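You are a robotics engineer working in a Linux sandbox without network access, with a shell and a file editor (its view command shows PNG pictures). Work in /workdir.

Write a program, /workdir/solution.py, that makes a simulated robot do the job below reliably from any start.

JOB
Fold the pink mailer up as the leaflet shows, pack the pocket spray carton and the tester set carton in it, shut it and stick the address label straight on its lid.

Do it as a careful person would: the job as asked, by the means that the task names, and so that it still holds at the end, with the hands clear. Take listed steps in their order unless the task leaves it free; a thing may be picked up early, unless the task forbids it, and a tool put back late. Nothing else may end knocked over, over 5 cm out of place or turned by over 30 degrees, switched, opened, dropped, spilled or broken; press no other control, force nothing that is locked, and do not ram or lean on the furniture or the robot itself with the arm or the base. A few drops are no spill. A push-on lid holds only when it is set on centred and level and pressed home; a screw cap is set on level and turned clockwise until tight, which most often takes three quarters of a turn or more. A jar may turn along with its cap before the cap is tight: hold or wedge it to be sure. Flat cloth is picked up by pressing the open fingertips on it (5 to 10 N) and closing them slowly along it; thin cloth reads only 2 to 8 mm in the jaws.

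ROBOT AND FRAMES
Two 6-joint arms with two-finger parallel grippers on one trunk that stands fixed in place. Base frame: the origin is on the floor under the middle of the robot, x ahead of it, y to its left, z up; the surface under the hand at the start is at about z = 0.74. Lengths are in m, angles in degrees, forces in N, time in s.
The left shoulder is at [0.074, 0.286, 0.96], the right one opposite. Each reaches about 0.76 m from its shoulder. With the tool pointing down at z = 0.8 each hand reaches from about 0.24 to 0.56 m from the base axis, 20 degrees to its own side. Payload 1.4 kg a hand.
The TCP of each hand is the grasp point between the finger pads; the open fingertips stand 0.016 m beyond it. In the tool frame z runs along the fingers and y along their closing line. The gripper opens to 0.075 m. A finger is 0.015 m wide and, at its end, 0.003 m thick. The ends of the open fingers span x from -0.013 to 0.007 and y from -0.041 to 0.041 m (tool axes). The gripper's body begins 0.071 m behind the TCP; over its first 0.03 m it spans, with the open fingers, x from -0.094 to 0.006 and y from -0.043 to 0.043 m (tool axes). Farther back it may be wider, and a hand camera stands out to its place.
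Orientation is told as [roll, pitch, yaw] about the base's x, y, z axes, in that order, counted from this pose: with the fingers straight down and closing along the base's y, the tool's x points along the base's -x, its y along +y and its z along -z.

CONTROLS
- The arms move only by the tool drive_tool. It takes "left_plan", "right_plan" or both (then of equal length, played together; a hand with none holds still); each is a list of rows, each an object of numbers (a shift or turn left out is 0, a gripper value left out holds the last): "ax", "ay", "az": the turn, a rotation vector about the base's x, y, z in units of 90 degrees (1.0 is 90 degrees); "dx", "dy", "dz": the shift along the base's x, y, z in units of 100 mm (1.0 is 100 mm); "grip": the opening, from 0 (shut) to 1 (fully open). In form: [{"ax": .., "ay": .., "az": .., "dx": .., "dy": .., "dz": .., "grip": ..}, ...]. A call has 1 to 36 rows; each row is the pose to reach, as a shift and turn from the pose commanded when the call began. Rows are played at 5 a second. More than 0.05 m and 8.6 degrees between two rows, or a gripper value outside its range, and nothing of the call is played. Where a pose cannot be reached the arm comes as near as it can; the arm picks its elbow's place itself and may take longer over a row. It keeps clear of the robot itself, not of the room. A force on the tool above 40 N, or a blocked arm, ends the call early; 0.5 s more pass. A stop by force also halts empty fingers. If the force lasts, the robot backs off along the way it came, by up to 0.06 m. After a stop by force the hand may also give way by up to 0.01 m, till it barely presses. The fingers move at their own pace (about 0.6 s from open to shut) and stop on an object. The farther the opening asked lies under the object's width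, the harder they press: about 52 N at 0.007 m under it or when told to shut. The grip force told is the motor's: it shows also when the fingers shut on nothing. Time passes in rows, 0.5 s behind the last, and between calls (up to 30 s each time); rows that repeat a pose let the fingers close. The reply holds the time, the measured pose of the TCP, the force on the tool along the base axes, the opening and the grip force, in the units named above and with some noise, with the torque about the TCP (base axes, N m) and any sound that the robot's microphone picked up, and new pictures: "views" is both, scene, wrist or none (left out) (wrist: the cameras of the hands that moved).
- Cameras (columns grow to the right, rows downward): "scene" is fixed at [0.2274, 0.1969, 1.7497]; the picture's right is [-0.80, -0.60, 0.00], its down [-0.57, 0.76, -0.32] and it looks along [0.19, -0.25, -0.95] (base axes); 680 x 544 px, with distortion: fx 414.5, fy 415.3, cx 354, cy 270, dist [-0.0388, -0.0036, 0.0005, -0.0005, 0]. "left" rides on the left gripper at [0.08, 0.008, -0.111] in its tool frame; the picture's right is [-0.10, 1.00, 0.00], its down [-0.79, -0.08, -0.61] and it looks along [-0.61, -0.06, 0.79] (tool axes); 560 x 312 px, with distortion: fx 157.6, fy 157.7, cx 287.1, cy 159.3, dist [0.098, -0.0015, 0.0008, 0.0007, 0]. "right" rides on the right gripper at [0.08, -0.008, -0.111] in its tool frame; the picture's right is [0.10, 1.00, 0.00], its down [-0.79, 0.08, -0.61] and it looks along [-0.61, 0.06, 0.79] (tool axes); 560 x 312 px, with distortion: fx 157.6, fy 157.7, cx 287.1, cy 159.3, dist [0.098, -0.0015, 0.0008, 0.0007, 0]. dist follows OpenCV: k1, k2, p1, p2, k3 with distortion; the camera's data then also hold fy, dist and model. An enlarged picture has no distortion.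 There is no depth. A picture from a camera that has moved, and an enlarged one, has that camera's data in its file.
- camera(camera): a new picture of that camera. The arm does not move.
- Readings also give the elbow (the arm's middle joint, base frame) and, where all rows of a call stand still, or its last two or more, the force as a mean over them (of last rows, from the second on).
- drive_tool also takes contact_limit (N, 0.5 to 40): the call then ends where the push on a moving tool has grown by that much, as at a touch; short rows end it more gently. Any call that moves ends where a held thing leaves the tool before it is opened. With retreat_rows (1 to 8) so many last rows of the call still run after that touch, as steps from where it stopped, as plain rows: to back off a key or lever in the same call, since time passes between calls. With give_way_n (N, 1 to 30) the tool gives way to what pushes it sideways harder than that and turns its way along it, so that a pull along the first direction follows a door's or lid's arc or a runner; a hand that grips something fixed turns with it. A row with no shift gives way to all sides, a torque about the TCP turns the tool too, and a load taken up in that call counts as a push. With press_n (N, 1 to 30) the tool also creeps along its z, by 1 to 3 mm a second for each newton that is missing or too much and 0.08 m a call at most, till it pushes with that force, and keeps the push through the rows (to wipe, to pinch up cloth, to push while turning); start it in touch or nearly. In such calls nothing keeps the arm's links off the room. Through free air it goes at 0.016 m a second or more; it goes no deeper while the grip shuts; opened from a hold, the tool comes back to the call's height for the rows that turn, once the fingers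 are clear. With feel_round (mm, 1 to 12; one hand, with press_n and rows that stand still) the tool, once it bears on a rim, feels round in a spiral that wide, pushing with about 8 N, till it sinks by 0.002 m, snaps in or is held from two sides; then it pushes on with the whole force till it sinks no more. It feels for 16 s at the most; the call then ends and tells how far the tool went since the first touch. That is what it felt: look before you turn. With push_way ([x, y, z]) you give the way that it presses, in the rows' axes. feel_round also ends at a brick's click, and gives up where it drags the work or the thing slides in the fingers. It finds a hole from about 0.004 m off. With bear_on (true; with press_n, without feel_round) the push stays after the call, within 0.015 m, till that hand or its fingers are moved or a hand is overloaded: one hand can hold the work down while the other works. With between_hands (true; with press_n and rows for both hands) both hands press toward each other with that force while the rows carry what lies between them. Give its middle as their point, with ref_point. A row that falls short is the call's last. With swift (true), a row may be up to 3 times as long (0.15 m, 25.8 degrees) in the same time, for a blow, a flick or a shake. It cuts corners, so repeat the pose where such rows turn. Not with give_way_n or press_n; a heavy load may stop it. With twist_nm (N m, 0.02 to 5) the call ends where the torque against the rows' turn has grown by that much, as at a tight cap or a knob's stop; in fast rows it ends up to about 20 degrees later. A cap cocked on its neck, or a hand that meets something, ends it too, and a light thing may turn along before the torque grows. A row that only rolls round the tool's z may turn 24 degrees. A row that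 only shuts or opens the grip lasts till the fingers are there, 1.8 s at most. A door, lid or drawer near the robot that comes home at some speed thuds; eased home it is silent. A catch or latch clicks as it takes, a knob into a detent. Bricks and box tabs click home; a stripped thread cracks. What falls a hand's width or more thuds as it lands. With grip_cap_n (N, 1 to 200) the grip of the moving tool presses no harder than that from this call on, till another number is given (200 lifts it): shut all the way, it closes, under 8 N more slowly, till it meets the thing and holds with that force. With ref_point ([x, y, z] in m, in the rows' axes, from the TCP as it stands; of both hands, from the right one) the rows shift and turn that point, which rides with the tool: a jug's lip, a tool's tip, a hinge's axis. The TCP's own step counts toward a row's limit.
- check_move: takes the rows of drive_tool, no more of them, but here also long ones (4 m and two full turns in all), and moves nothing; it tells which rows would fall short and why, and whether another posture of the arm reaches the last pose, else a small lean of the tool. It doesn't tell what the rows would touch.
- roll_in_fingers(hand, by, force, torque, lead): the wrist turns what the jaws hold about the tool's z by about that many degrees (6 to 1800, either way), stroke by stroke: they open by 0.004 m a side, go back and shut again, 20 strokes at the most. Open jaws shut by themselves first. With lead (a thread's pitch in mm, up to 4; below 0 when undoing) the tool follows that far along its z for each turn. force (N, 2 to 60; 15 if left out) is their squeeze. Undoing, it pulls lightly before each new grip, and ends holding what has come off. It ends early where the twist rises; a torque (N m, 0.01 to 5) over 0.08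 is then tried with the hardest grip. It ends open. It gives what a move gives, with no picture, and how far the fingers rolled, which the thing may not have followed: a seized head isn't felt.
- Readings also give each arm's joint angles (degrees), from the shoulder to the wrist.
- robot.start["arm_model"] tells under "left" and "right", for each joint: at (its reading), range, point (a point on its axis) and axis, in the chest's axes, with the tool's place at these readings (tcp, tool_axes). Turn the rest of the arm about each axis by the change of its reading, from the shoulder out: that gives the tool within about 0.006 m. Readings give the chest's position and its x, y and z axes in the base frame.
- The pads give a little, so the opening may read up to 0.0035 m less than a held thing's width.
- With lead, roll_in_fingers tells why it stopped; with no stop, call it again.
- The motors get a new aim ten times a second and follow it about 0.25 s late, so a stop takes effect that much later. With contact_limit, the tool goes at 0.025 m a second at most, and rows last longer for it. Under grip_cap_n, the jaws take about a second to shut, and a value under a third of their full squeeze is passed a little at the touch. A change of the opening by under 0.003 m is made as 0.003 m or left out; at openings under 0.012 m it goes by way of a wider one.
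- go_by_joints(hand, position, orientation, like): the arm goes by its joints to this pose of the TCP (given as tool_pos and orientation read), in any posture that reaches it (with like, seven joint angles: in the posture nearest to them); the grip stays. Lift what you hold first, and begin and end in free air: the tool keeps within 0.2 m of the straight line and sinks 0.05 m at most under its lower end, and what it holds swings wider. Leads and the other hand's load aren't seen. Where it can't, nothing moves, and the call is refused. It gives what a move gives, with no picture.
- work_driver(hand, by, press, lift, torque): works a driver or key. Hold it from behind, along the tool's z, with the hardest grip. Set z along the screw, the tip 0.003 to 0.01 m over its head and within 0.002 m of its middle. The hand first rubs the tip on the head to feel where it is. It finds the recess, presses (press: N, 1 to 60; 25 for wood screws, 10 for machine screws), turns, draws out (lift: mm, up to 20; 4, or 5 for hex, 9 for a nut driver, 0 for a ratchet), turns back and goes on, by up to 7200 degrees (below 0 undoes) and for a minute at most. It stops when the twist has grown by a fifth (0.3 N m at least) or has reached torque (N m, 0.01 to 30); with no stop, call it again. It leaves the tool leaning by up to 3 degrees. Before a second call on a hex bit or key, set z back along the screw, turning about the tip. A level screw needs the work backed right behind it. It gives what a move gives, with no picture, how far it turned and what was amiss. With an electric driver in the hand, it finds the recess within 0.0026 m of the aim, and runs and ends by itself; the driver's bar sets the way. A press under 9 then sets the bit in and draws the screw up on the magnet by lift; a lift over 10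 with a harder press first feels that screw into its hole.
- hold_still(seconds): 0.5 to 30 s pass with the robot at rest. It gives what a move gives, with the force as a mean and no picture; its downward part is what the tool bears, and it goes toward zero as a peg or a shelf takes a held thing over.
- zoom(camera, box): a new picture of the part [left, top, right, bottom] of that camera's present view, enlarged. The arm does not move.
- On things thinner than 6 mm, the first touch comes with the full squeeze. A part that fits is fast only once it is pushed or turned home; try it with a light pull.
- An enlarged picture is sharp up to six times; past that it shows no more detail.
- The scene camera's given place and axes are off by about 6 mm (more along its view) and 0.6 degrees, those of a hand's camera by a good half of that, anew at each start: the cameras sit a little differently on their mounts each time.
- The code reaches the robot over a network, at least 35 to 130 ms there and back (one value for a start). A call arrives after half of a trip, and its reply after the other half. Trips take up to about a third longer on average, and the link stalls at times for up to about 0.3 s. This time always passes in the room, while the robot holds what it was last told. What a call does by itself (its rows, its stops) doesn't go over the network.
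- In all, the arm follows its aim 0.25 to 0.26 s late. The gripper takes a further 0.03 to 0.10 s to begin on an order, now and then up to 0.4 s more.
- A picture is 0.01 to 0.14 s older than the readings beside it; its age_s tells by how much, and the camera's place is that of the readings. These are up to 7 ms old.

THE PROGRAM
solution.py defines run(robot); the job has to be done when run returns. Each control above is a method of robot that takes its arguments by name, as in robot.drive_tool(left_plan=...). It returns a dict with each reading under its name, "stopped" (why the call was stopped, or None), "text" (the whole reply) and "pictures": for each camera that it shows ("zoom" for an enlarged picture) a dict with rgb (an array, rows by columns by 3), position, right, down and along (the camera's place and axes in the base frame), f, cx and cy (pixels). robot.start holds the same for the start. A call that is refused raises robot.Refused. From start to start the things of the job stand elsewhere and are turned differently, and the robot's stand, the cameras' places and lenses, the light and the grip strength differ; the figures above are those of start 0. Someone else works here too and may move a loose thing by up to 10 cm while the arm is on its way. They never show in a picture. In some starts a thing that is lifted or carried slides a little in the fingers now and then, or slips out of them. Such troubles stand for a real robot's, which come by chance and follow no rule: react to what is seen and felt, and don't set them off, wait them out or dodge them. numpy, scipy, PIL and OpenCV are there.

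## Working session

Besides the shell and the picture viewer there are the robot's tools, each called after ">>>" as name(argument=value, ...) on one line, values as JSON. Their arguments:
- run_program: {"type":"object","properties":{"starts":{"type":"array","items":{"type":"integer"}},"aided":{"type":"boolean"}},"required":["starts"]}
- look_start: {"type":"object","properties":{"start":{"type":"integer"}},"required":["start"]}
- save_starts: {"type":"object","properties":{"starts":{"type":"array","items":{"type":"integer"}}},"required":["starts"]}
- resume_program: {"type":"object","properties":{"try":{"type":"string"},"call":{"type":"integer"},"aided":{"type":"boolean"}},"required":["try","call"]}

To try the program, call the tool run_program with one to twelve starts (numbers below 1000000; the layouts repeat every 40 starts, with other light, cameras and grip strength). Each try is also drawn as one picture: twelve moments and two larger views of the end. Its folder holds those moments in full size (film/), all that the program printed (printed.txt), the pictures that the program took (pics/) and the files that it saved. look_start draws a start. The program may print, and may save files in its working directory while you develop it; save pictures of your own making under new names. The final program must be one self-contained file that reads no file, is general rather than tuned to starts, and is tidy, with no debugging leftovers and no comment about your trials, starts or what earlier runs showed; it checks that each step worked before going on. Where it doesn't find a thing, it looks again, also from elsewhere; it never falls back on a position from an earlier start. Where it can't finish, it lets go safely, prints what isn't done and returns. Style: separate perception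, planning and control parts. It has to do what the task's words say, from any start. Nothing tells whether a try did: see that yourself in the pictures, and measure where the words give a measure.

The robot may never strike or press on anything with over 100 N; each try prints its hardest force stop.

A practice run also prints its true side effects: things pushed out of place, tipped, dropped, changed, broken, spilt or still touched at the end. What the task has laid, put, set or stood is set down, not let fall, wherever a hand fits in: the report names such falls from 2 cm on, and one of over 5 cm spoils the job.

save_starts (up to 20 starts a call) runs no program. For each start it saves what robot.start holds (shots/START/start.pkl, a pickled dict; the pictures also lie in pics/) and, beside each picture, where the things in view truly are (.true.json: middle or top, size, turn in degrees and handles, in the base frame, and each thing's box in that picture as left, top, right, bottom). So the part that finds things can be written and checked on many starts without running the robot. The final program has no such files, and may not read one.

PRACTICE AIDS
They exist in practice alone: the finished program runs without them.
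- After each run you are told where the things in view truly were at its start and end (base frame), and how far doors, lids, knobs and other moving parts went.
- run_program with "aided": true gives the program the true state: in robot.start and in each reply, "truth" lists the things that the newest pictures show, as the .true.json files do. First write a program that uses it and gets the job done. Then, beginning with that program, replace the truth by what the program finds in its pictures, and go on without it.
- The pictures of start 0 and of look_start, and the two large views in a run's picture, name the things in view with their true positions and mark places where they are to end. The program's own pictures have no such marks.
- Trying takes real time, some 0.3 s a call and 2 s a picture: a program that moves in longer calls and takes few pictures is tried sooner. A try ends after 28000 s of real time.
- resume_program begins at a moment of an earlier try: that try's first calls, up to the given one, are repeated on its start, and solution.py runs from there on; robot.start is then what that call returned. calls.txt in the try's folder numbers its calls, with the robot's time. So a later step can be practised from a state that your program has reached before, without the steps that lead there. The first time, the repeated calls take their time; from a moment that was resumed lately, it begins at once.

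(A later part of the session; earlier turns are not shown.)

```bash
cd /workdir && cat src/c_see.py
```

```text
# ============================================================== perception: pictures

GREEN, PINK, GREY = vec(-0.24, -0.16), vec(0.30, 0.04), vec(0, 0)
TABLE_LIGHT = 4.3


def hues(rgb, gains=1.0):
    """Redness, blueness and lightness as logarithms, and red less green."""
    soft = cv2.GaussianBlur(np.asarray(rgb, np.float32), (0, 0), 0.7)
    red, green, blue = np.moveaxis((soft + 5) * np.float32(gains), 2, 0)
    return np.log(red / green), np.log(blue / green), np.log((red + green + blue) / 3), red - green


def white_balance(rgb):
    """Gains that bring the green table, the pink blank and grey things to their usual colours."""
    redness, blueness, light, _ = hues(rgb)
    casts = np.arange(-0.4, 0.41, 0.01)
    score = 0
    for hue in (GREEN, PINK, GREY):
        counts = np.histogram2d(redness.ravel(), blueness.ravel(), casts + hue[:, None])[0]
        score = score + np.log(cv2.GaussianBlur(counts, (0, 0), 2) + 3)
    red, blue = casts[list(np.unravel_index(score.argmax(), score.shape))] + GREEN
    table = np.hypot(redness - red, blueness - blue) < 0.07
    if not table.any():
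        return np.ones(3)
    red, blue, bright = (np.median(image[table]) for image in (redness, blueness, light))
    return np.exp(TABLE_LIGHT - bright + vec(GREEN[0] - red, 0, GREEN[1] - blue))


class View:
    """A picture, the place of its camera and the colours that tell things apart."""

    def __init__(self, picture, gains):
        self.rgb = np.asarray(picture['rgb'])
        axes = np.stack([picture['right'], picture['down'], picture['along']], 1)
        self.told = pose(vec(*picture['position']) * 1000, Rotation.from_matrix(axes).as_matrix())
        self.frame = self.told
        self.focal = vec(picture['f'], picture.get('fy', picture['f']))
        self.centre = vec(picture['cx'], picture['cy'])
        self.distortion = picture.get('dist')
        self.hand = self.reading = self.gap = None
        redness, blueness, self.light, self.flush = hues(self.rgb, gains)
        violet = blueness > 0.1 + 0.6 * redness
        plain = (redness > -0.13) & (redness < 0.15)
        self.colours = {
            'green': (redness < -0.13) & (blueness < -0.03) & (self.light > 3.3),
            'pink': (redness > 0.17) & (blueness > -0.22) & ~violet & (self.light > 3.3),
            'purple': (redness > 0.1) & violet & (self.light > 3.8),
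            'orange': (redness > 0.25) & (blueness < -0.35) & (self.light > 3.8),
            'white': plain & (self.light > 4.75),
            'dark': plain & (self.light < 4.6)}
        self.clear = np.ones(self.light.shape, np.uint8)

    def project(self, points, frame=None):
        local = apply(inverse(self.frame if frame is None else frame), points)
        x, y = np.moveaxis(local[..., :2] / np.maximum(local[..., 2:], 5), -1, 0)
        if self.distortion is not None:
            k1, k2, p1, p2 = self.distortion[:4]
            r2 = np.minimum(x * x + y * y, 6)
            scale = 1 + k1 * r2 + k2 * r2 * r2
            x, y = (x * scale + 2 * p1 * x * y + p2 * (r2 + 2 * x * x),
                    y * scale + p1 * (r2 + 2 * y * y) + 2 * p2 * x * y)
        return np.stack([x, y], -1) * self.focal + self.centre

    def depth(self, points):
        return (points - self.frame[:3, 3]) @ self.frame[:3, 2]

    def box_round(self, points, border=6):
        pixels = self.project(points)
        size = vec(*self.light.shape[::-1])
        return [*np.clip(pixels.min(0) - border, 0, size - 20),
                *np.clip(pixels.max(0) + border, 20, size)]

    def cover(self, polygons):
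        """The pixels that polygons in the room cover."""
        mask = np.zeros(self.light.shape, np.uint8)
        for polygon in polygons:
            if self.depth(polygon).max() > 20:
                cv2.fillPoly(mask, [np.round(self.project(polygon) * 8).astype(np.int32)], 1, shift=3)
        return mask

    def hide_behind(self, centres, radii):
        """Leave out what these balls hide."""
        ahead = self.depth(centres) > radii
        rays = centres[ahead] - self.frame[:3, 3]
        first = np.cross(rays, self.frame[:3, 0])
        axes = np.stack([first, np.cross(rays, first)], 1)
        axes *= radii[ahead, None, None] / np.linalg.norm(axes, axis=2, keepdims=True)
        self.clear &= 1 - self.cover(centres[ahead, None] + arc((0, 0), 1.1, 0, 324, 10) @ axes)

    def background(self, colour):
        """Where there is surely no thing of this colour."""
        return self.colours['green'] | self.colours[{'white': 'dark', 'pink': 'white'}.get(colour, 'pink')]

    def votes(self, colour):
        return (np.float32(self.colours[colour]) - self.background(colour)) * self.clear

    def read(self, image, points):
        """The image's values at points in the room; zero where they are out of sight."""
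        return sample(image, self.project(points)) * (self.depth(points) > 20)


def sample(image, pixels):
    pixels = np.asarray(pixels, np.float32)
    if not pixels.size:
        return pixels[..., 0]
    grid = pixels.reshape(-1, 1, 2) if pixels.ndim < 3 else pixels
    return cv2.remap(np.float32(image), grid, None, cv2.INTER_LINEAR).reshape(pixels.shape[:-1])


def level_grid(low, high, cell, height):
    """Points on a level plane, x down the rows and y along the columns."""
    return np.stack(np.meshgrid(np.arange(low[0], high[0], cell), np.arange(low[1], high[1], cell),
                                [height], indexing='ij'), -1)[:, :, 0]


def nudge(values, centre=vec(0, 0, 0)):
    """A small rigid motion: three shifts, then three turns about a centre."""
    return pose(values[:3]) @ about(centre, values[3:6])


def flat_shift(values):
    return pose((values[0], values[1], 0), turn((0, 0, values[2])))


def solve(misfit, start, spread, scale=np.inf, rounds=3):
    """Robust least squares with a Gaussian prior. Gives the values and their information."""
    values = np.array(start, float)
    weights = np.asarray(spread, float) ** -2
    for _ in range(rounds):
        errors = misfit(values)
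        slopes = np.stack([(misfit(values + step) - errors) / 0.02
                           for step in np.eye(len(values)) * 0.02], 1)
        trusted = slopes.T / (1 + (errors / scale) ** 2)
        information = trusted @ slopes + np.diag(weights)
        values -= np.linalg.solve(information, trusted @ errors + weights * values)
    return values, information


# ============================================================== perception: things

CELL = 4.0
WORK_AREA = vec(130, -620), vec(780, 520)


class Face:
    """A flat polygon with points along its edges and all over it."""

    def __init__(self, outline):
        self.outline = outline = np.array(outline, float)
        self.edge, self.ways = along_edges(outline, 4)
        self.middle = outline.mean(0)
        axes = np.linalg.svd(outline - self.middle)[2]
        self.axes, self.normal = axes[:2], axes[2]
        self.hull = ConvexHull((outline - self.middle) @ self.axes.T).equations
        size = abs(outline - self.middle).max() * 1.5
        grid = self.middle + level_grid((-size, -size), (size, size), CELL, 0).reshape(-1, 3) @ axes
        self.spots = grid[self.holds(grid)]

    def holds(self, points):
        flat = (points - self.middle) @ self.axes.T
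        return (flat @ self.hull[:, :2].T + self.hull[:, 2] < 0).all(1)

    def hides(self, eye, points):
        here, there = (eye - self.middle) @ self.normal, (points - self.middle) @ self.normal
        crossing = eye + (points - eye) * (here / (here - there + 1e-9))[:, None]
        return (there * np.sign(here) < -CARD) & self.holds(crossing)


class Shape:
    """What a thing looks like: faces of one colour, which folds may move."""

    def __init__(self, colour, outlines, thickness=0.0, frames=None):
        self.colour, self.thickness = colour, thickness
        self.faces = {name: Face(outline) for name, outline in outlines.items()}
        self.frames = frames or (lambda base, folds: dict.fromkeys(outlines, base))

    @classmethod
    def slab(cls, colour, size):
        top = np.array([(-1, -1, 1), (1, -1, 1), (1, 1, 1), (-1, 1, 1)]) * size * (0.5, 0.5, 1)
        outlines = {'top': top}
        for k in range(4 if size[2] else 0):
            outlines[k] = [top[k - 1], top[k], top[k] * (1, 1, 0), top[k - 1] * (1, 1, 0)]
        return cls(colour, outlines)

    def points(self, part, base, folds):
        return np.vstack([apply(frame, getattr(self.faces[name], part))
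                          for name, frame in self.frames(base, folds).items()])

    def silhouette(self, view, frames):
        return view.cover(apply(frames[name], face.edge) for name, face in self.faces.items())


MAILER = Shape('pink', {name: panel.outline for name, panel in PANELS.items()}, CARD, panel_frames)
SHAPES = {'spray': Shape.slab('purple', CARTONS['spray']), 'tester': Shape.slab('orange', CARTONS['tester']),
          'label': Shape.slab('white', vec(*LABEL, 0))}


def around(base, reach):
    return base[:2, 3] - reach, base[:2, 3] + reach


def search(views, shape, yaws, area=WORK_AREA, height=TABLE, folds={}):
    """Rough pose of a level thing by the votes of its colour, and how well it matches (up to 1)."""
    spots = shape.points('spots', np.eye(4), folds)
    weights = np.ones(len(spots))
    if np.ptp(spots[:, 2]) < 20:
        near = level_grid(spots.min(0) - 30, spots.max(0) + 30, CELL, spots[:, 2].max()).reshape(-1, 3)
        halo = near[abs(cKDTree(spots[:, :2]).query(near[:, :2])[0] - 16) < 8]
        spots, weights = np.vstack([spots, halo]), np.append(weights, [-0.5] * len(halo))
    levels = np.round(spots[:, 2] / 9) * 9
    half = int(np.linalg.norm(spots[:, :2], axis=1).max() / CELL) + 2
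    charts = {}
    for level in np.unique(levels):
        grid = level_grid(area[0] - half * CELL, area[1] + half * CELL, CELL, height + level)
        votes = np.float32([view.read(view.votes(shape.colour), grid) for view in views])
        charts[level] = votes.sum(0) / np.maximum(abs(votes).sum(0), 1)
    best = (None, -np.inf)
    for yaw in yaws:
        cells = np.round((spots @ turn((0, 0, yaw)).T)[:, :2] / CELL).astype(int) + half
        scores = 0
        for level, chart in charts.items():
            template = np.zeros((2 * half + 1,) * 2, np.float32)
            np.add.at(template, tuple(cells[levels == level].T), weights[levels == level])
            scores = scores + cv2.matchTemplate(chart, template, cv2.TM_CCORR) / abs(weights).sum()
        if scores.max() > best[1]:
            place = area[0] + CELL * np.array(np.unravel_index(scores.argmax(), scores.shape))
            best = (pose((*place, height), turn((0, 0, yaw))), scores.max())
    return best


def agreement(views, shape, base, folds={}):
    """How far the colours that are seen bear out a pose, from -1 to 1; near 0 if few are seen."""
    spots = shape.points('spots', base, folds)
    votes = np.array([view.read(view.votes(shape.colour), spots) for view in views])
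    return votes.sum() / max(abs(votes).sum(), len(spots) / 6)


def edge_normals(view, points, ways):
    pixels = view.project(points)
    normals = (view.project(points + ways) - pixels)[:, ::-1] * (1, -1)
    return pixels, normals / (np.linalg.norm(normals, axis=1, keepdims=True) + 1e-9)


def strongest_step(steps, allowed, offsets):
    """Place and size of the best step along each search line, near ones preferred."""
    score = steps * allowed * (1 - 0.3 * abs(offsets) / offsets[-1])
    line = np.arange(len(steps))
    best = np.clip(score.argmax(1), 1, len(offsets) - 2)
    before, at, after = (steps[line, best + k] for k in (-1, 0, 1))
    fine = np.clip(0.5 * (before - after) / np.minimum(before - 2 * at + after, -1e-6), -1, 1)
    return offsets[best] + fine * (offsets[1] - offsets[0]), score[line, best]


def match_outline(view, shape, frames, reach):
    """Where the outline really lies, within `reach` mm: for each face its points, pixels, normals."""
    mask, matches = shape.silhouette(view, frames), {}
    contrast = np.exp(view.light) if shape.colour == 'white' else view.flush
    own, other = view.colours[shape.colour], view.background(shape.colour) * view.clear
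    for name, face in shape.faces.items():
        points = apply(frames[name], face.edge)
        pixels, normals = edge_normals(view, points, face.ways @ frames[name][:3, :3].T)
        outward = sample(mask, pixels - 2.5 * normals) - sample(mask, pixels + 2.5 * normals)
        used = (abs(outward) > 0.9) & (view.read(view.clear, points) > 0.99)
        if not used.any():
            continue
        points, pixels, normals = points[used], pixels[used], (normals * np.sign(outward)[:, None])[used]
        span = int(np.clip(reach * view.focal[0] / np.median(view.depth(points)), 3, 60))
        offsets = np.arange(-span - 3, span + 3.1, 0.5)
        lines = pixels[:, None] + normals[:, None] * offsets[:, None]
        values = sample(contrast, lines)
        allowed = (sample(own, lines)[:, :-12] > 0.5) & (sample(other, lines)[:, 12:] > 0.5)
        shift, size = strongest_step(values[:, 4:-8] - values[:, 8:-4], allowed, offsets[6:-6])
        outer = np.sign(dot(view.project(points + frames[name][:3, :3] @ face.normal) - pixels, normals))
        local = face.edge[used] + outer[:, None] * face.normal * shape.thickness / 2
        found = size > 6
        if found.any():
            matches[name] = (local[found], (pixels + normals * shift[:, None])[found], normals[found])
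    return matches


def fit_outline(views, shape, model, spread, reach):
    """Fit the values for which `model` gives a pose and folds.

    Gives the values, their information and the number of outline points that agree."""
    values, information, agreed = np.zeros(len(spread)), None, 0
    for part in (1, 0.75, 0.5, 0.3, 0.15, 0.1):
        frames = shape.frames(*model(values))
        matches = [(view, name, *match) for view in views
                   for name, match in match_outline(view, shape, frames, reach * part).items()]
        if sum(len(match[2]) for match in matches) < 12:
            return values, information, 0

        def misfit(trial):
            frames = shape.frames(*model(trial))
            return np.concatenate([dot(view.project(apply(frames[name], local)) - pixels, normals)
                                   for view, name, local, pixels, normals in matches])

        scale = max(0.7, np.median(abs(misfit(values))) * 1.5)
        values, information = solve(misfit, values, spread, scale, rounds=2)
        agreed = int((abs(misfit(values)) < 1.5).sum())
    return values, information, agreed


def refine(views, shape, base, folds={}, loose={}, reach=14):
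    """A closer pose of a thing, its folds with the `loose` ones fitted, and the points that agree."""
    def model(values):
        return base @ flat_shift(values), {**folds, **{
            name: folds.get(name, 0) + change for name, change in zip(loose, values[3:])}}

    values, _, agreed = fit_outline(views, shape, model, [reach / 4, reach / 4, reach / 8, *loose.values()], reach)
    return *model(values), agreed


def locate(views, shape, base, folds={}, loose={}):
    """Pose and folds of a thing last known at `base`, also if it was moved; None if it isn't seen."""
    found = refine(views, shape, base, folds, loose)
    if agreement(views, shape, *found[:2]) < 0.93:
        rough = search(views, shape, yaw_of(base) + np.arange(-36, 37, 6), around(base, 124),
                       base[2, 3], folds)[0]
        other = refine(views, shape, rough, folds, loose)
        if agreement(views, shape, *other[:2]) > agreement(views, shape, *found[:2]) + 0.03:
            found = other
    return found[:2] if agreement(views, shape, *found[:2]) > 0.7 and found[2] >= 20 else None


def was_moved(views, shape, base, folds={}):
    """Whether pictures from close by, which may show little of a thing, speak against its pose."""
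    spots = shape.points('spots', base, folds)
    votes = np.array([view.read(view.votes(shape.colour), spots) for view in views])
    found, _, agreed = refine(views, shape, base, folds)
    return (votes < 0).sum() > 0.12 * max(abs(votes).sum(), 60) or (agreed > 25 and apart(found, base, 50) > 7)


def fold_evidence(view, base, folds):
    """How well a picture bears out the mailer's shape: the area of the right colour, and its edges."""
    frames = panel_frames(base, folds)
    pixel = view.depth(base[:3, 3]) / view.focal[0]
    area = (view.votes('pink') * MAILER.silhouette(view, frames)).sum() * pixel ** 2
    points = np.vstack([apply(frames[name], face.edge) for name, face in MAILER.faces.items()])
    ways = np.vstack([face.ways @ frames[name][:3, :3].T for name, face in MAILER.faces.items()])
    seen = view.read(view.clear, points) > 0.99
    for name, face in MAILER.faces.items():
        back = inverse(frames[name])
        seen &= ~face.hides(apply(back, view.frame[:3, 3]), apply(back, points))
    pixels, normals = edge_normals(view, points[seen], ways[seen])
    across = sample(view.light, pixels[:, None] + normals[:, None] * np.arange(-3.0, 4)[:, None])
    steps = abs(across[:, 2:] - across[:, :-2]).max(1)
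    return area / 40 + (np.minimum(steps / 0.12, 1) - 0.4).sum()


def scan_fold(views, base, folds, creases, angles):
    """The angle, the same for all these creases, that the pictures bear out best."""
    return max(angles, key=lambda angle: sum(
        fold_evidence(view, base, {**folds, **dict.fromkeys(creases, angle)}) for view in views))


class Table:
    """The table's near and left edges, and the distance to what stands at its back."""

    LOW, HIGH, BACK = vec(60, -560), vec(900, 620), 470

    def __init__(self, views, covered):
        grid = level_grid(self.LOW, self.HIGH, CELL, TABLE)
        green = np.any([view.read(view.colours['green'], grid) > 0.9 for view in views], 0)
        free = cv2.morphologyEx(np.uint8(green), cv2.MORPH_OPEN, np.ones((3, 3)))
        self.near = grid[np.argmax(free.sum(1) > 30), 0, 0]
        self.left = grid[0, ::-1][np.argmax(free.sum(0)[::-1] > 30), 1]
        for block in covered:
            free |= block.distance(grid) < 14
        blocked = (free == 0) & (grid[..., 0] > self.BACK) & (grid[..., 1] < self.left - 10)
        blocked = cv2.morphologyEx(np.uint8(blocked), cv2.MORPH_OPEN, np.ones((21, 21)))
        self.room = CELL * (cv2.distanceTransform(1 - blocked, cv2.DIST_L2, 5)
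                            - cv2.distanceTransform(blocked, cv2.DIST_L2, 5))

    def distance(self, points):
        cells = np.clip((points[..., :2] - self.LOW) / CELL, 0, vec(*self.room.shape) - 1).astype(int)
        return self.room[cells[..., 0], cells[..., 1]] + np.maximum(points[..., 2] - TABLE, 0) / 5

    def inset(self, points):
        return np.minimum(points[..., 0] - self.near, self.left - points[..., 1])


# ============================================================== perception: the robot's own errors


def camera_place(view, tool, mount):
    on_hand = inverse(view.reading) @ view.told
    return tool @ nudge(mount, on_hand[:3, 3]) @ on_hand


def camera_from_blank(view, base):
    """Where the camera is if the flat blank lies at `base`, with its information; or None."""
    centre = base[:3, 3]
    values, information, agreed = fit_outline(
        [view], MAILER, lambda values: (inverse(nudge(values, centre)) @ base, {}),
        vec(12, 12, 12, 4, 4, 4), 30)
    return (nudge(values, centre) @ view.frame, information) if agreed >= 70 else None


def fingertip_pixels(view):
    """The outermost pixel of each open finger in a hand camera's enlarged picture."""
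    on_hand = inverse(view.reading) @ view.told
    found = []
    for s in (1, -1):
        corner = vec(3.5, s * (view.gap / 2 + 1.5), 14.5)
        guess, root = view.project([corner, corner + (0, s * 1.5, -15)], on_hand)
        dark = cv2.morphologyEx(np.uint8(view.colours['dark']), cv2.MORPH_OPEN, np.ones((3, 3)))
        labels = cv2.connectedComponents(dark)[1]
        rows, columns = np.nonzero(labels)
        near = np.hypot(columns - guess[0], rows - guess[1]) < 70
        if near.sum() < 200:
            continue
        finger = np.bincount(labels[rows[near], columns[near]]).argmax()
        pixels = np.stack([columns, rows], 1)[near & (labels[rows, columns] == finger)]
        way = unit(guess - root)
        ahead = pixels @ way
        end = pixels[ahead > ahead.max() - 4].mean(0)
        end = end + way * (ahead.max() - end @ way)
        beyond = end + np.array(arc((0, 0), 14, -70, 70, 7)) @ [way, way[::-1] * (1, -1)]
        if sample(view.colours['pink'], beyond).min() > 0.5 and np.linalg.norm(end - guess) < 45:
            found.append((corner, end))
    return found


class Survey:
    """Finds the errors of the joints and cameras from pictures of the flat blank."""

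    SCENE, BLANK = vec(7, 7, 10, 0.7, 0.7, 0.7), vec(80, 80, 8)
    ARM = vec(1.2, 1.5, 1.5, 2, 2, 2, 3, 3, 3, 0.4, 0.4, 0.4)
    PLAY = vec(1.3, 1.6, 1.0, 0.22, 0.22, 0.25)

    def __init__(self, rig):
        self.rig = rig
        self.values = np.zeros(30)
        self.placings, self.sightings, self.fingertips = [], [], []

    @property
    def blank(self):
        return self.placings[-1] @ flat_shift(self.values[-3:])

    def blank_lies_at(self, base):
        self.placings.append(base)
        self.values = np.append(self.values, (0, 0, 0))

    def forget_placing(self):
        self.sightings = [entry for entry in self.sightings if entry[1] < len(self.placings) - 1]

    def add_picture(self, view, rough=False):
        """Use a picture of the blank, `rough` if its camera's place is in doubt; False if it won't do."""
        base = self.blank
        if rough:
            base = search([view], MAILER, yaw_of(base) + np.arange(-12, 13, 4), around(base, 110))[0]
        fit = camera_from_blank(view, base)
        if fit is None:
            return False
        frame, information = fit
        covariance = np.linalg.inv(information)
        if view.hand:
            lever = np.eye(6)
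            lever[:3, 3:] = np.cross(np.eye(3), view.reading[:3, 3] - base[:3, 3]) * np.pi / 180
            covariance += lever @ np.diag(self.PLAY ** 2) @ lever.T
        whiten = np.linalg.cholesky(np.linalg.inv(covariance)).T
        self.sightings.append((view, len(self.placings) - 1, inverse(base) @ frame, whiten))
        return True

    def add_fingertips(self, view):
        self.fingertips += [(view, corner, pixel) for corner, pixel in fingertip_pixels(view)]

    @staticmethod
    def of_arm(values, hand):
        first = 6 + 12 * HANDS.index(hand)
        return values[first:first + 6], values[first + 6:first + 12]

    def misfit(self, values):
        errors = []
        for view, placing, seen, whiten in self.sightings:
            base = self.placings[placing] @ flat_shift(values[30 + 3 * placing:])
            if view.hand:
                offsets, mount = self.of_arm(values, view.hand)
                frame = camera_place(view, self.rig[view.hand].shifted(view.reading, offsets), mount)
            else:
                frame = nudge(values, view.told[:3, 3]) @ view.told
            off, centre = base @ seen @ inverse(frame), base[:3, 3]
            errors.append(whiten @ np.append(apply(off, centre) - centre, turn_of(off[:3, :3])))
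        for view, corner, pixel in self.fingertips:
            on_hand = camera_place(view, np.eye(4), self.of_arm(values, view.hand)[1])
            errors.append((view.project(corner, on_hand) - pixel) / 2)
        return np.concatenate(errors)

    def settle(self):
        spread = np.concatenate([self.SCENE, self.ARM, self.ARM] + [self.BLANK] * len(self.placings))
        self.values = solve(self.misfit, self.values, spread, scale=4, rounds=2)[0]
        for hand in HANDS:
            self.rig[hand].recalibrate(*self.of_arm(self.values, hand))
        self.rig.scene_error = nudge(self.values, self.rig.scene_place)
```

```bash
cd /workdir && cat src/h_job.py src/i_eyes.py
```

```text
# ============================================================== control: the job

PARKED = vec(-40, 5, 98, 72, 90, 0)
FULL_GRIP = 200


class Hands:
    """Moves of the two hands about the mailer and the other things."""

    def __init__(self, robot):
        self.rig = Rig(robot)
        self.base = None
        self.folds = {}
        self.table = None
        self.places = {}
        self.loads = {hand: np.zeros((0, 4)) for hand in HANDS}
        self.holds = {}

    def move(self, ways, **options):
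        require(self.rig.move(ways, **options), 'a hand was stopped on its way')

    def go(self, hand, *stops, **options):
        self.move({hand: list(stops)}, **options)

    def obstacles(self, *left_out):
        blocks = [thing_block(name, place) for name, place in self.places.items() if name not in left_out]
        return blocks + [self.table] * (self.table is not None)

    def room(self, hand, gap=FULL_GAP):
        other = self.rig[OTHER[hand]]
        blocks = [TABLE_TOP, *self.obstacles()]
        if self.base is not None:
            blocks += mailer_blocks(self.base, self.folds)
        return Room(hand, np.vstack([hand_balls(gap), self.loads[hand]]), blocks, arm_balls(
            other.hand, other.aim.tool[None], np.vstack([GUARD_BALL, hand_balls(other.gap)])))

    def travel(self, hand, goal):
        """Through free air to a stop."""
        arm = self.rig[hand]
        gap = arm.aim.gap if goal.gap is None else goal.gap
        room = self.room(hand, max(gap, arm.gap))
        options = []
        for path in plan_travel(room, arm.aim.tool, goal.tool)[:5]:
            gaps = np.interp(range(len(path)), (len(path) * 0.3, len(path) * 0.7), (arm.aim.gap, gap))
            options.append([Stop(tool, opening, speed=190) for tool, opening in zip(path, gaps)]
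                           + [Stop(goal.tool, gap)])
        self.go(hand, *next((way for way in options if self.rig.can_follow(hand, way)), options[0]))
        arm.learn_sag()

    def park(self, *hands):
        for hand in hands:
            self.let_go(hand)
            goal = tool_pose(hand, PARKED)
            if np.linalg.norm((self.rig[hand].aim.tool - goal)[:3, 3]) > 5:
                self.travel(hand, Stop(goal))

    def play(self, hand, way, **options):
        self.go(hand, *(stop.placed(self.base) for stop in way), **options)

    def work(self, hand, way, **options):
        """Go to the start of a way that is given in the mailer's axes and follow it."""
        self.travel(hand, way[0].placed(self.base))
        self.play(hand, way[1:], **options)

    def back_off(self, hand, shift):
        """Ease the push, then draw back."""
        here = Stop(self.rig[hand].tool)
        self.go(hand, here, here.moved(shift))

    def let_go(self, hand):
        """Free the mailer from a hand that pinches it or presses on it."""
        if hand in self.holds:
            place, way_back = self.holds.pop(hand)
            here = Stop(self.rig[hand].tool)
            self.go(hand, here, *[here.but(gap=44, rest=0.4)] * (place in GRIPS),
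                    here.moved(self.base[:3, :3] @ way_back, speed=100))

    def stand_clear(self):
        """After a mishap: take the load off both hands, free them and park them."""
        for hand in HANDS:
            arm = self.rig[hand]
            with suppress(Failure):
                if hand not in self.holds and self.room(hand, arm.gap).clearances(arm.tool[None]).min() < 5:
                    self.go(hand, Stop(arm.tool), Stop(gap=min(arm.gap + 14, FULL_GAP), rest=0.4),
                            grip_cap_n=FULL_GRIP)
                    self.back_off(hand, UP * 15 - arm.tool[:3, 2] * 50)
        for hand in HANDS:
            with suppress(Failure):
                self.park(hand)

    def insist(self, step, *details, tries=3):
        """Do a step, which checks its own result, until it has worked."""
        for attempt in range(1, tries + 1):
            try:
                return step(*details)
            except Failure:
                if attempt == tries:
                    raise
                self.stand_clear()


# ============================================================== control: looking

FINGERTIP_BOX = (200, 100, 380, 200)
HIGH_LOOKS = [(170, 0, 10, 0), (70, 15, 10, -60)]
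CLOSE_LOOKS = [(50, 0, 10, 0), (50, 45, 10, 0), (60, 15, 25, 20), (60, 10, 0, -70), (110, 10, 5, 0)]
SEARCH_SPOTS = [(480, 60), (480, 300), (330, 330), (600, 200)]


class Eyes(Hands):
    """Looking for things, and finding out how far the robot is from what it reads."""

    def __init__(self, robot):
        super().__init__(robot)
        self.survey = Survey(self.rig)
        self.overviews = [self.rig.placed(*entry) for entry in robot.start['pictures'].items()]

    def look_from(self, hand, spot, height, inward, forward, yaw):
        rotation = lean(hand, inward, forward, yaw)
        tool = tip_at(spot + UP * height - rotation[:, 2] * (1, 1, 0) * 40, rotation)
        self.travel(hand, Stop(within_reach(hand, tool), FULL_GAP))
        return self.rig.view(hand)

    def find(self, shape, yaws, hands, height=TABLE):
        """Search the whole table, in more and more pictures until the thing is there."""
        views = self.overviews
        for hand, (x, y) in [(None, (0, 0))] + [(hand, spot) for spot in SEARCH_SPOTS for hand in hands]:
            if hand:
                views = [self.look_from(hand, vec(x, SIDE[hand] * y, TABLE), 200, 0, 12, 0)]
                self.park(hand)
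            rough, score = search(views, shape, yaws, height=height)
            if score > 0.5:
                return refine(views, shape, rough)[0]
        raise Failure(f'the {shape.colour} thing is nowhere to be seen')

    def blank_from_above(self):
        """Where the scene camera sees the flat blank with both hands out of the way, or None."""
        self.park(*HANDS)
        self.overviews.append(self.rig.view('scene'))
        rough, score = search(self.overviews[-1:], MAILER, range(0, 360, 6))
        return refine(self.overviews[-1:], MAILER, rough)[0] if score > 0.45 else None

    def calibrate(self, looks):
        """Picture the flat blank from the scene camera and from several poses of each hand."""
        survey, rough = self.survey, looks is HIGH_LOOKS
        before = self.blank_from_above()
        self.base = self.find(MAILER, range(0, 360, 6), HANDS) if before is None else before
        survey.blank_lies_at(self.base)
        rim = MAILER.points('outline', self.base, {})
        survey.add_picture(self.rig.view('scene', self.overviews[-1].box_round(rim)), True)
        for hand in HANDS:
            used = 0
            for k, look in enumerate(looks):
                view = self.look_from(hand, apply(survey.blank, (0, 20, 0)), *look)
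                used += survey.add_picture(view, rough)
                if rough:
                    self.overviews.append(view)
                elif k % 3 == 0:
                    survey.add_fingertips(self.rig.view(hand, FINGERTIP_BOX))
                survey.settle()
            self.park(hand)
            require(used >= len(looks) / 2, f'the {hand} camera does not make out the blank')
        self.base, after = survey.blank, self.blank_from_above()
        if after is not None and apart(after, self.base) > 8:
            survey.forget_placing()
            raise Failure('the blank was moved')

    def find_thing(self, name):
        if name == 'label':
            self.places[name] = self.find(SHAPES[name], range(-180, 0, 9), ['right'], TABLE + FEEDER[2])
        else:
            self.places[name] = self.find(SHAPES[name], range(0, 180, 9), ['left'])

    def find_things(self):
        for view in self.overviews:
            self.rig.place_again(view)
        for name in SHAPES:
            self.find_thing(name)
        self.table = Table(self.overviews, self.obstacles() + mailer_blocks(self.base, {}))

    def loose_folds(self):
        """The creases that may have sprung a little, with the degrees by which they may be off."""
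        spreads = {'back': 3, 'front': 3, 'lid': 2, 'outer+': 1.5, 'outer-': 1.5}
        return {**spreads, **{name: 6 for name in self.folds if name[:4] in ('tuck', 'wing') or 'ear' in name}}

    def view_of(self, hand, point, *lean_of_hand):
        self.let_go(hand)
        self.travel(hand, Stop(plan_look(self.room(hand), point, *lean_of_hand), FULL_GAP))
        return self.rig.view(hand)

    def mailer_view(self, hand, height=20):
        point = apply(self.base, UP * height) + (0, SIDE[hand] * 50, 0)
        return self.view_of(hand, point, 35)

    def spot_mailer(self, views):
        found = locate(views, MAILER, self.base, self.folds, self.loose_folds())
        if found:
            self.base, self.folds = found
        return bool(found)

    def look(self, hand):
        """Find the mailer anew with this hand's camera, if need be with the others too."""
        if not self.spot_mailer([self.mailer_view(hand)]):
            self.park(hand)
            views = [self.rig.view('scene'), self.look_from(hand, self.base[:3, 3], 300, 20, 12, 0)]
            require(self.spot_mailer(views) and self.spot_mailer([self.mailer_view(hand)]),
                    'the mailer is not where it was')

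    def measure(self, hand, creases, angles, height=20):
        """The angle of a fold that has just been made."""
        views = [self.mailer_view(hand, height)]
        self.folds.update(dict.fromkeys(creases, scan_fold(views, self.base, self.folds, creases, angles)))
        self.base, self.folds, _ = refine(views, MAILER, self.base, self.folds, self.loose_folds())
        return self.folds[creases[0]]

    def approach(self, hand, way_of):
        """Go to the start of a way on the free mailer, making sure there that it has not been moved."""
        for _ in range(3):
            self.look(hand)
            way = way_of()
            self.travel(hand, way[0].placed(self.base))
            if not was_moved([self.rig.view(hand)], MAILER, self.base, self.folds):
                return way[1:]
        raise Failure('the mailer does not lie still')

    def look_at(self, name):
        """Find a carton or the label anew from close by; search the table if it is gone."""
        hand, shape = 'right' if name == 'label' else 'left', SHAPES[name]
        for attempt in range(3):
            place = self.places[name]
            found = locate([self.view_of(hand, place[:3, 3], 15 * attempt)], shape, place)
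            if found:
                self.places[name] = found[0]
                if apart(found[0], place) < 40:
                    return
            else:
                self.park(hand)
                self.overviews = [self.rig.view('scene')]
                self.find_thing(name)
        raise Failure(f'the {name} cannot be made out')
```

```bash
cd /workdir && cat src/j_steps.py
```

```text
# ============================================================== control: the steps

DRAG_FORCE = 13
CARTON_GRIP = 20
DOUBLE_WALL = 9


class Handling(Eyes):
    """Taking hold of the mailer and the cartons and moving them about."""

    def hold(self, hand, place):
        """Pinch the mailer at one of the GRIPS or press on its base, unless the hand does so already."""
        if self.holds.get(hand, [None])[0] == place:
            return

        def way():
            return pinch_way(hand, place, self.folds) if place in GRIPS else hold_down_way(hand)

        self.park(OTHER[hand])
        stops = self.approach(hand, way)
        self.holds[hand] = place, (way()[0].tool - stops[0].tool)[:3, 3]
        self.play(hand, stops)
        if place in GRIPS:
            self.require_card(hand)

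    def require_card(self, hand):
        require(0.6 < self.rig[hand].gap < 5, 'the fingers missed the card')

    def route(self, stage, mover):
        """The path to a better place for a stage, with cartons cleared off it; None if this one will do."""
        for _ in range(4):
            goal = stage.best_place(self.table, self.places)
            here, there = stage.rating(np.array([self.base, goal]), self.table, self.places)
            path = self.base[None] if here < there + 2.5 else plan_slide(mover, self.base, goal, self.table, self.places)
            swept = np.vstack([stage.swept(path[-1:]), mover.swept(path)])
            blocking = [name for name in CARTONS if name in self.places
                        and in_the_way(name, self.places[name], swept)]
            if not blocking:
                break
            self.insist(self.put_aside, blocking[0], swept)
        return path if len(path) > 1 else None

    def drag(self, path):
        """Press both hands on the flat blank and draw it along as much of a path as they can."""
        tools, pressed = plan_drag(path, self.table, self.obstacles()), UP * -DRAG_FORCE
        for hand in HANDS:
            self.travel(hand, Stop(pose(UP * 35) @ tools[hand][0], 0))
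        if not was_moved([self.rig.view(hand) for hand in HANDS], MAILER, self.base):
            ways = {}
            for hand in HANDS:
                down, steps = Stop(tools[hand][0], speed=LANDING), np.diff(tools[hand][:, :3, 3], axis=0)
                pulls = steps / np.maximum(np.linalg.norm(steps, axis=1, keepdims=True), 3) * DRAG_FORCE / 2
                ways[hand] = [down.moved(UP * 16, speed=80), down, down.but(push=pressed)], [
                    Stop(tool, push=pressed + pull, speed=70) for tool, pull in zip(tools[hand][1:], pulls)]
            self.move({hand: ways[hand][0] for hand in HANDS})
            self.move({hand: ways[hand][1] + [Stop(push=pressed)] for hand in HANDS}, in_step=True)
            self.base = path[len(tools['left']) - 1]
            self.move({hand: [Stop(self.rig[hand].tool), Stop(pose(UP * 40) @ self.rig[hand].tool)]
                       for hand in HANDS})
        self.park('right')
        self.look('left')
        self.park('left')

    def lay_out_blank(self):
        stage, mover = wall_stage(), Stage(LID_LEFT, {}, {}, np.array([(0, 41, 0)]) + BASE_CORNERS / 2)
        for _ in range(8):
            path = self.route(stage, mover)
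            if path is None:
                return
            self.drag(path)
        raise Failure('the blank does not follow the hands')

    def bring(self, stage, hand, place):
        """Pinch the mailer and slide it to where there is room for a stage."""
        mover = Stage(stage.facing, self.folds, {hand: pinch_way(hand, place, self.folds)[-1:]})
        path = self.route(stage, mover)
        self.hold(hand, place)
        if path is not None:
            aim = self.rig[hand].aim
            held = inverse(self.base) @ aim.tool
            self.go(hand, Stop(), *(Stop(base @ held, speed=80) for base in path[1:]), Stop(push=aim.push))
            self.base = path[-1]

    def carton_room(self, name):
        return Room('left', hand_balls(CARTONS[name][1] + 20), self.obstacles(name) + mailer_blocks(self.base, self.folds))

    def draw_nearer(self, name):
        """Press on a carton that lies too far off to be gripped, and pull it towards the arm."""
        top = apply(self.places[name], UP * CARTONS[name][2])
        pull = unit((vec(330, 250, 0) - top) * (1, 1, 0))
        shift = max((pull * length for length in (100, 80, 60, 40)), key=lambda shift: min(10, *(
            block.distance(top + shift) - 55 for block in self.carton_room(name).blocks)))
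        leans = [lean('left', 0, forward, yaw) for forward in (15, 30, 45, 60) for yaw in (0, -30)]
        rotation = max(leans, key=lambda axes: min(10, *(
            joint_room('left', tip_at(top + step, axes)) for step in (0, UP * 14, shift))))
        above, down, pressed = press_on(top, rotation, 7)
        self.travel('left', above.moved(UP * 15))
        self.go('left', above, down, pressed, pressed.moved(shift, push=pressed.push + pull * 3, speed=50),
                Stop(push=pressed.push))
        self.places[name] = pose(shift) @ self.places[name]
        self.back_off('left', UP * 40)

    def move_carton(self, name, goal_of):
        """Pick a carton up and set it down at the pose that `goal_of` gives."""
        hand, width = 'left', CARTONS[name][1]
        self.park('right')
        for _ in range(5):
            self.look_at(name)
            place = self.places[name]
            ease, held, goal = plan_carry(self.carton_room(name), name, place, goal_of())
            if ease < 0:
                self.draw_nearer(name)
                continue
            grip = Stop(place @ held, width + 20, speed=50)
            self.travel(hand, grip.moved(UP * 35))
            if not was_moved([self.rig.view(hand)], SHAPES[name], place):
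                break
        else:
            raise Failure('a carton cannot be reached')
        self.go(hand, grip)
        self.go(hand, Stop(gap=0, rest=1.2), grip_cap_n=CARTON_GRIP)
        self.loads[hand] = carton_balls(name, held)
        del self.places[name]
        try:
            low = Stop(goal @ held, 0, speed=40)
            self.go(hand, grip.moved(UP * 25, gap=0))
            require(abs(self.rig[hand].gap - width) < 6, 'a carton slipped from the fingers')
            self.travel(hand, low.moved(goal[:3, 2] * (70 if goal[2, 3] > TABLE + 5 else 25)))
            require(abs(self.rig[hand].gap - width) < 6, 'a carton slipped from the fingers')
            place = goal
            self.go(hand, low)
        finally:
            self.places[name], self.loads[hand] = place, np.zeros((0, 4))
        self.go(hand, Stop(gap=width + 5, rest=0.6), grip_cap_n=FULL_GRIP)
        self.back_off(hand, goal[:3, 2] * 80)

    def put_aside(self, name, swept):
        self.move_carton(name, lambda: pose(UP * 1.5) @ plan_parking(
            self.carton_room(name), name, self.table, self.places, swept))
        self.places[name][2, 3] = TABLE
        self.look_at(name)
        self.park('left')


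class Job(Handling):
    """The steps of the leaflet. Each looks at what it has done and fails if that is not right."""

    def raise_back_wall(self):
        self.hold('right', 'base')
        self.look('left')
        if self.folds.get('back', 0) < 10:
            pinch, swing = prise_way()
            self.work('left', pinch)
            self.require_card('left')
            self.play('left', swing)
            self.play('left', back_wall_way())
        else:
            self.work('left', back_wall_way())
        self.folds['back'] = WALLS_UP['back']
        require(self.measure('left', ['back'], range(0, 125, 4), 70) > 72, 'the back wall does not stand')

    def raise_front_wall(self):
        under, bend = front_wall_way()
        if self.folds.get('front', 0) < 25:
            self.hold('left', 'lid')
            self.look('right')
            self.travel('right', under[0].placed(self.base))
            tilt, standing = tilt_way(self.folds), self.folds['back']
            self.play('left', tilt)
            self.play('right', under[1:])
            self.play('left', tilt[-2:-1])
            self.let_go('left')
            self.folds['back'] = standing - 14
            self.work('left', hold_down_way('left'))
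            self.folds['back'] = standing
            self.holds['left'] = 'base', UP * 14
        else:
            self.hold('left', 'base')
            self.look('right')
            self.work('right', under)
        self.play('right', bend)
        self.folds['front'] = WALLS_UP['front']
        require(self.measure('right', ['front'], range(0, 125, 4)) > 74, 'the front wall does not stand')

    def fold_ear(self, hand, wall):
        ear = f'{wall} ear{MARK[hand]}'
        self.hold(OTHER[hand], 'lid' if (hand, wall) == ('right', 'back') else 'front')
        self.look(hand)
        self.work(hand, ear_way(hand, wall))
        self.folds[ear] = 90
        require(self.measure(hand, [ear], range(0, 125, 5)) > 65, f'a {wall} ear does not stay in')

    def scoop_side_flap(self, hand):
        """The other hand lifts the mailer, so that this one gets under the flap."""
        holder, (way, lifts) = OTHER[hand], scoop_way(hand)
        held = self.rig[holder].aim
        loose = held.but(push=(0, 0, 0), speed=80)
        self.travel(hand, way[0].placed(self.base))
        self.go(holder, loose, loose.moved(UP * lifts[0]))
        self.play(hand, way[1:2])
        self.move({holder: [loose.moved(UP * lift, speed=200) for lift in lifts[2:]],
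                   hand: [stop.placed(self.base).but(speed=200) for stop in way[2:]]}, in_step=True)
        self.go(holder, loose.but(speed=LANDING), held)

    def seat_tab(self, hand):
        """Lean on the inner wall, then free the outer one: the pad drags the tab into its slot."""
        holder, arm = OTHER[hand], self.rig[hand]
        outward = self.base[:3, 0] * -SIDE[hand]
        held, leaning = self.rig[holder].aim, Stop(arm.tool, push=outward * 7.5 + arm.tool[:3, 2] * 6 - UP * 5)
        self.move({hand: [leaning], holder: [Stop(push=outward * -4 - UP * 12)]})
        self.go(hand, leaning.moved(outward * 4 - UP * 2, gap=15, rest=0.8))
        self.move({hand: [Stop(arm.tool)], holder: [held]})
        self.go(hand, Stop(gap=24, rest=0.4))
        self.back_off(hand, arm.tool[:3, 2] * -75)

    def roll_side_wall(self, hand):
        flap = [name + MARK[hand] for name in ('outer', 'top', 'inner')]
        self.hold(OTHER[hand], 'lid' if hand == 'right' else 'front')
        self.look(hand)
        self.rig.heard = ''
        curled = self.folds.get(flap[0], 0) > 20
        *roll, squeeze = roll_way(hand, curled)
        if curled:
            self.work(hand, roll)
        else:
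            self.scoop_side_flap(hand)
            self.play(hand, roll)
        self.play(hand, [squeeze])
        if self.rig[hand].gap > DOUBLE_WALL:
            self.play(hand, [*roll[-2:], squeeze])
        self.seat_tab(hand)
        self.folds.update(side_folded(hand))
        require(self.measure(hand, flap, (0, 25, 50, 90)) > 80, 'a side wall does not stay up')

    def lock_side_wall(self, hand):
        if 'click' not in self.rig.heard:
            self.hold(OTHER[hand], 'lid' if hand == 'right' else 'front')
            self.look(hand)
            self.work(hand, click_way(hand))
        require('click' in self.rig.heard, 'a side wall does not lock')

    def fold_side(self, hand):
        self.insist(self.bring, side_stage(hand), OTHER[hand], 'front')
        self.insist(self.fold_ear, hand, 'front')
        self.insist(self.fold_ear, hand, 'back')
        self.insist(self.roll_side_wall, hand)
        self.insist(self.lock_side_wall, hand)
        self.park(hand)

    def pack(self, name):
        self.park('right')
        self.look('left')
        self.move_carton(name, lambda: packed_place(name, self.base))
        del self.places[name]

    def fold_wing(self, hand):
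        wing = 'wing' + MARK[hand]
        self.hold(OTHER[hand], 'tuck')
        self.look(hand)
        self.work(hand, wing_way(hand))
        self.folds[wing] = 100
        require(self.measure(hand, [wing], range(0, 135, 5), 130) > 85, 'a wing does not stay in')
        self.park(hand)

    def fold_tuck(self, hand):
        self.hold(hand, 'tuck')
        self.play(hand, tuck_way(hand))
        del self.holds[hand]
        self.folds['tuck'] = 42
        require(self.measure(hand, ['tuck'], range(0, 95, 5), 170) > 25, 'the tuck flap does not stay bent')

    def shut_lid(self, hand):
        way = self.approach(hand, lambda: lid_way(hand, self.folds))
        self.play(hand, way, grip_cap_n=10)
        self.go(hand, Stop(), grip_cap_n=FULL_GRIP)
        self.folds.update(SHUT)
        require(self.measure(hand, ['lid'], range(0, 95, 5), 50) > 84, 'the lid does not stay shut')
        self.park(hand)

    def take_label(self, grip):
        self.look('right')
        for _ in range(3):
            self.look_at('label')
            way = [stop.placed(self.places['label']) for stop in grip.take_way() + grip.peel_way()]
            self.travel('right', way[0])
            if not was_moved([self.rig.view('right')], SHAPES['label'], self.places['label']):
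                break
        self.go('right', *way[1:])

    def lay_label(self, grip):
        way = [stop.placed(LABEL_SPOT) for stop in grip.lay_way()]
        self.loads['right'] = grip.label_balls()
        self.work('right', way)
        self.loads['right'] = np.zeros((0, 4))

    def press_label(self):
        self.play('right', self.approach('right', smooth_way))

    def get_ready(self):
        self.insist(self.calibrate, HIGH_LOOKS)
        self.find_things()
        self.insist(self.lay_out_blank)
        self.insist(self.calibrate, CLOSE_LOOKS)

    def fold_walls(self):
        self.insist(self.raise_back_wall)
        self.park('right')
        self.insist(self.raise_front_wall)
        self.park('right')

    def fold_sides(self):
        for hand in ('right', 'left'):
            self.fold_side(hand)

    def pack_cartons(self):
        for name in CARTONS:
            self.insist(self.pack, name)

    def shut(self):
        hand, self.label_grip = plan_finish(self.table, self.places['label'])
        self.insist(self.bring, lid_stage(hand, self.label_grip), OTHER[hand], 'tuck')
        self.insist(self.fold_wing, hand)
        self.insist(self.fold_wing, OTHER[hand])
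        self.insist(self.fold_tuck, hand)
        self.insist(self.shut_lid, hand)

    def label(self):
        self.insist(self.take_label, self.label_grip)
        self.lay_label(self.label_grip)
        self.insist(self.press_label)
```

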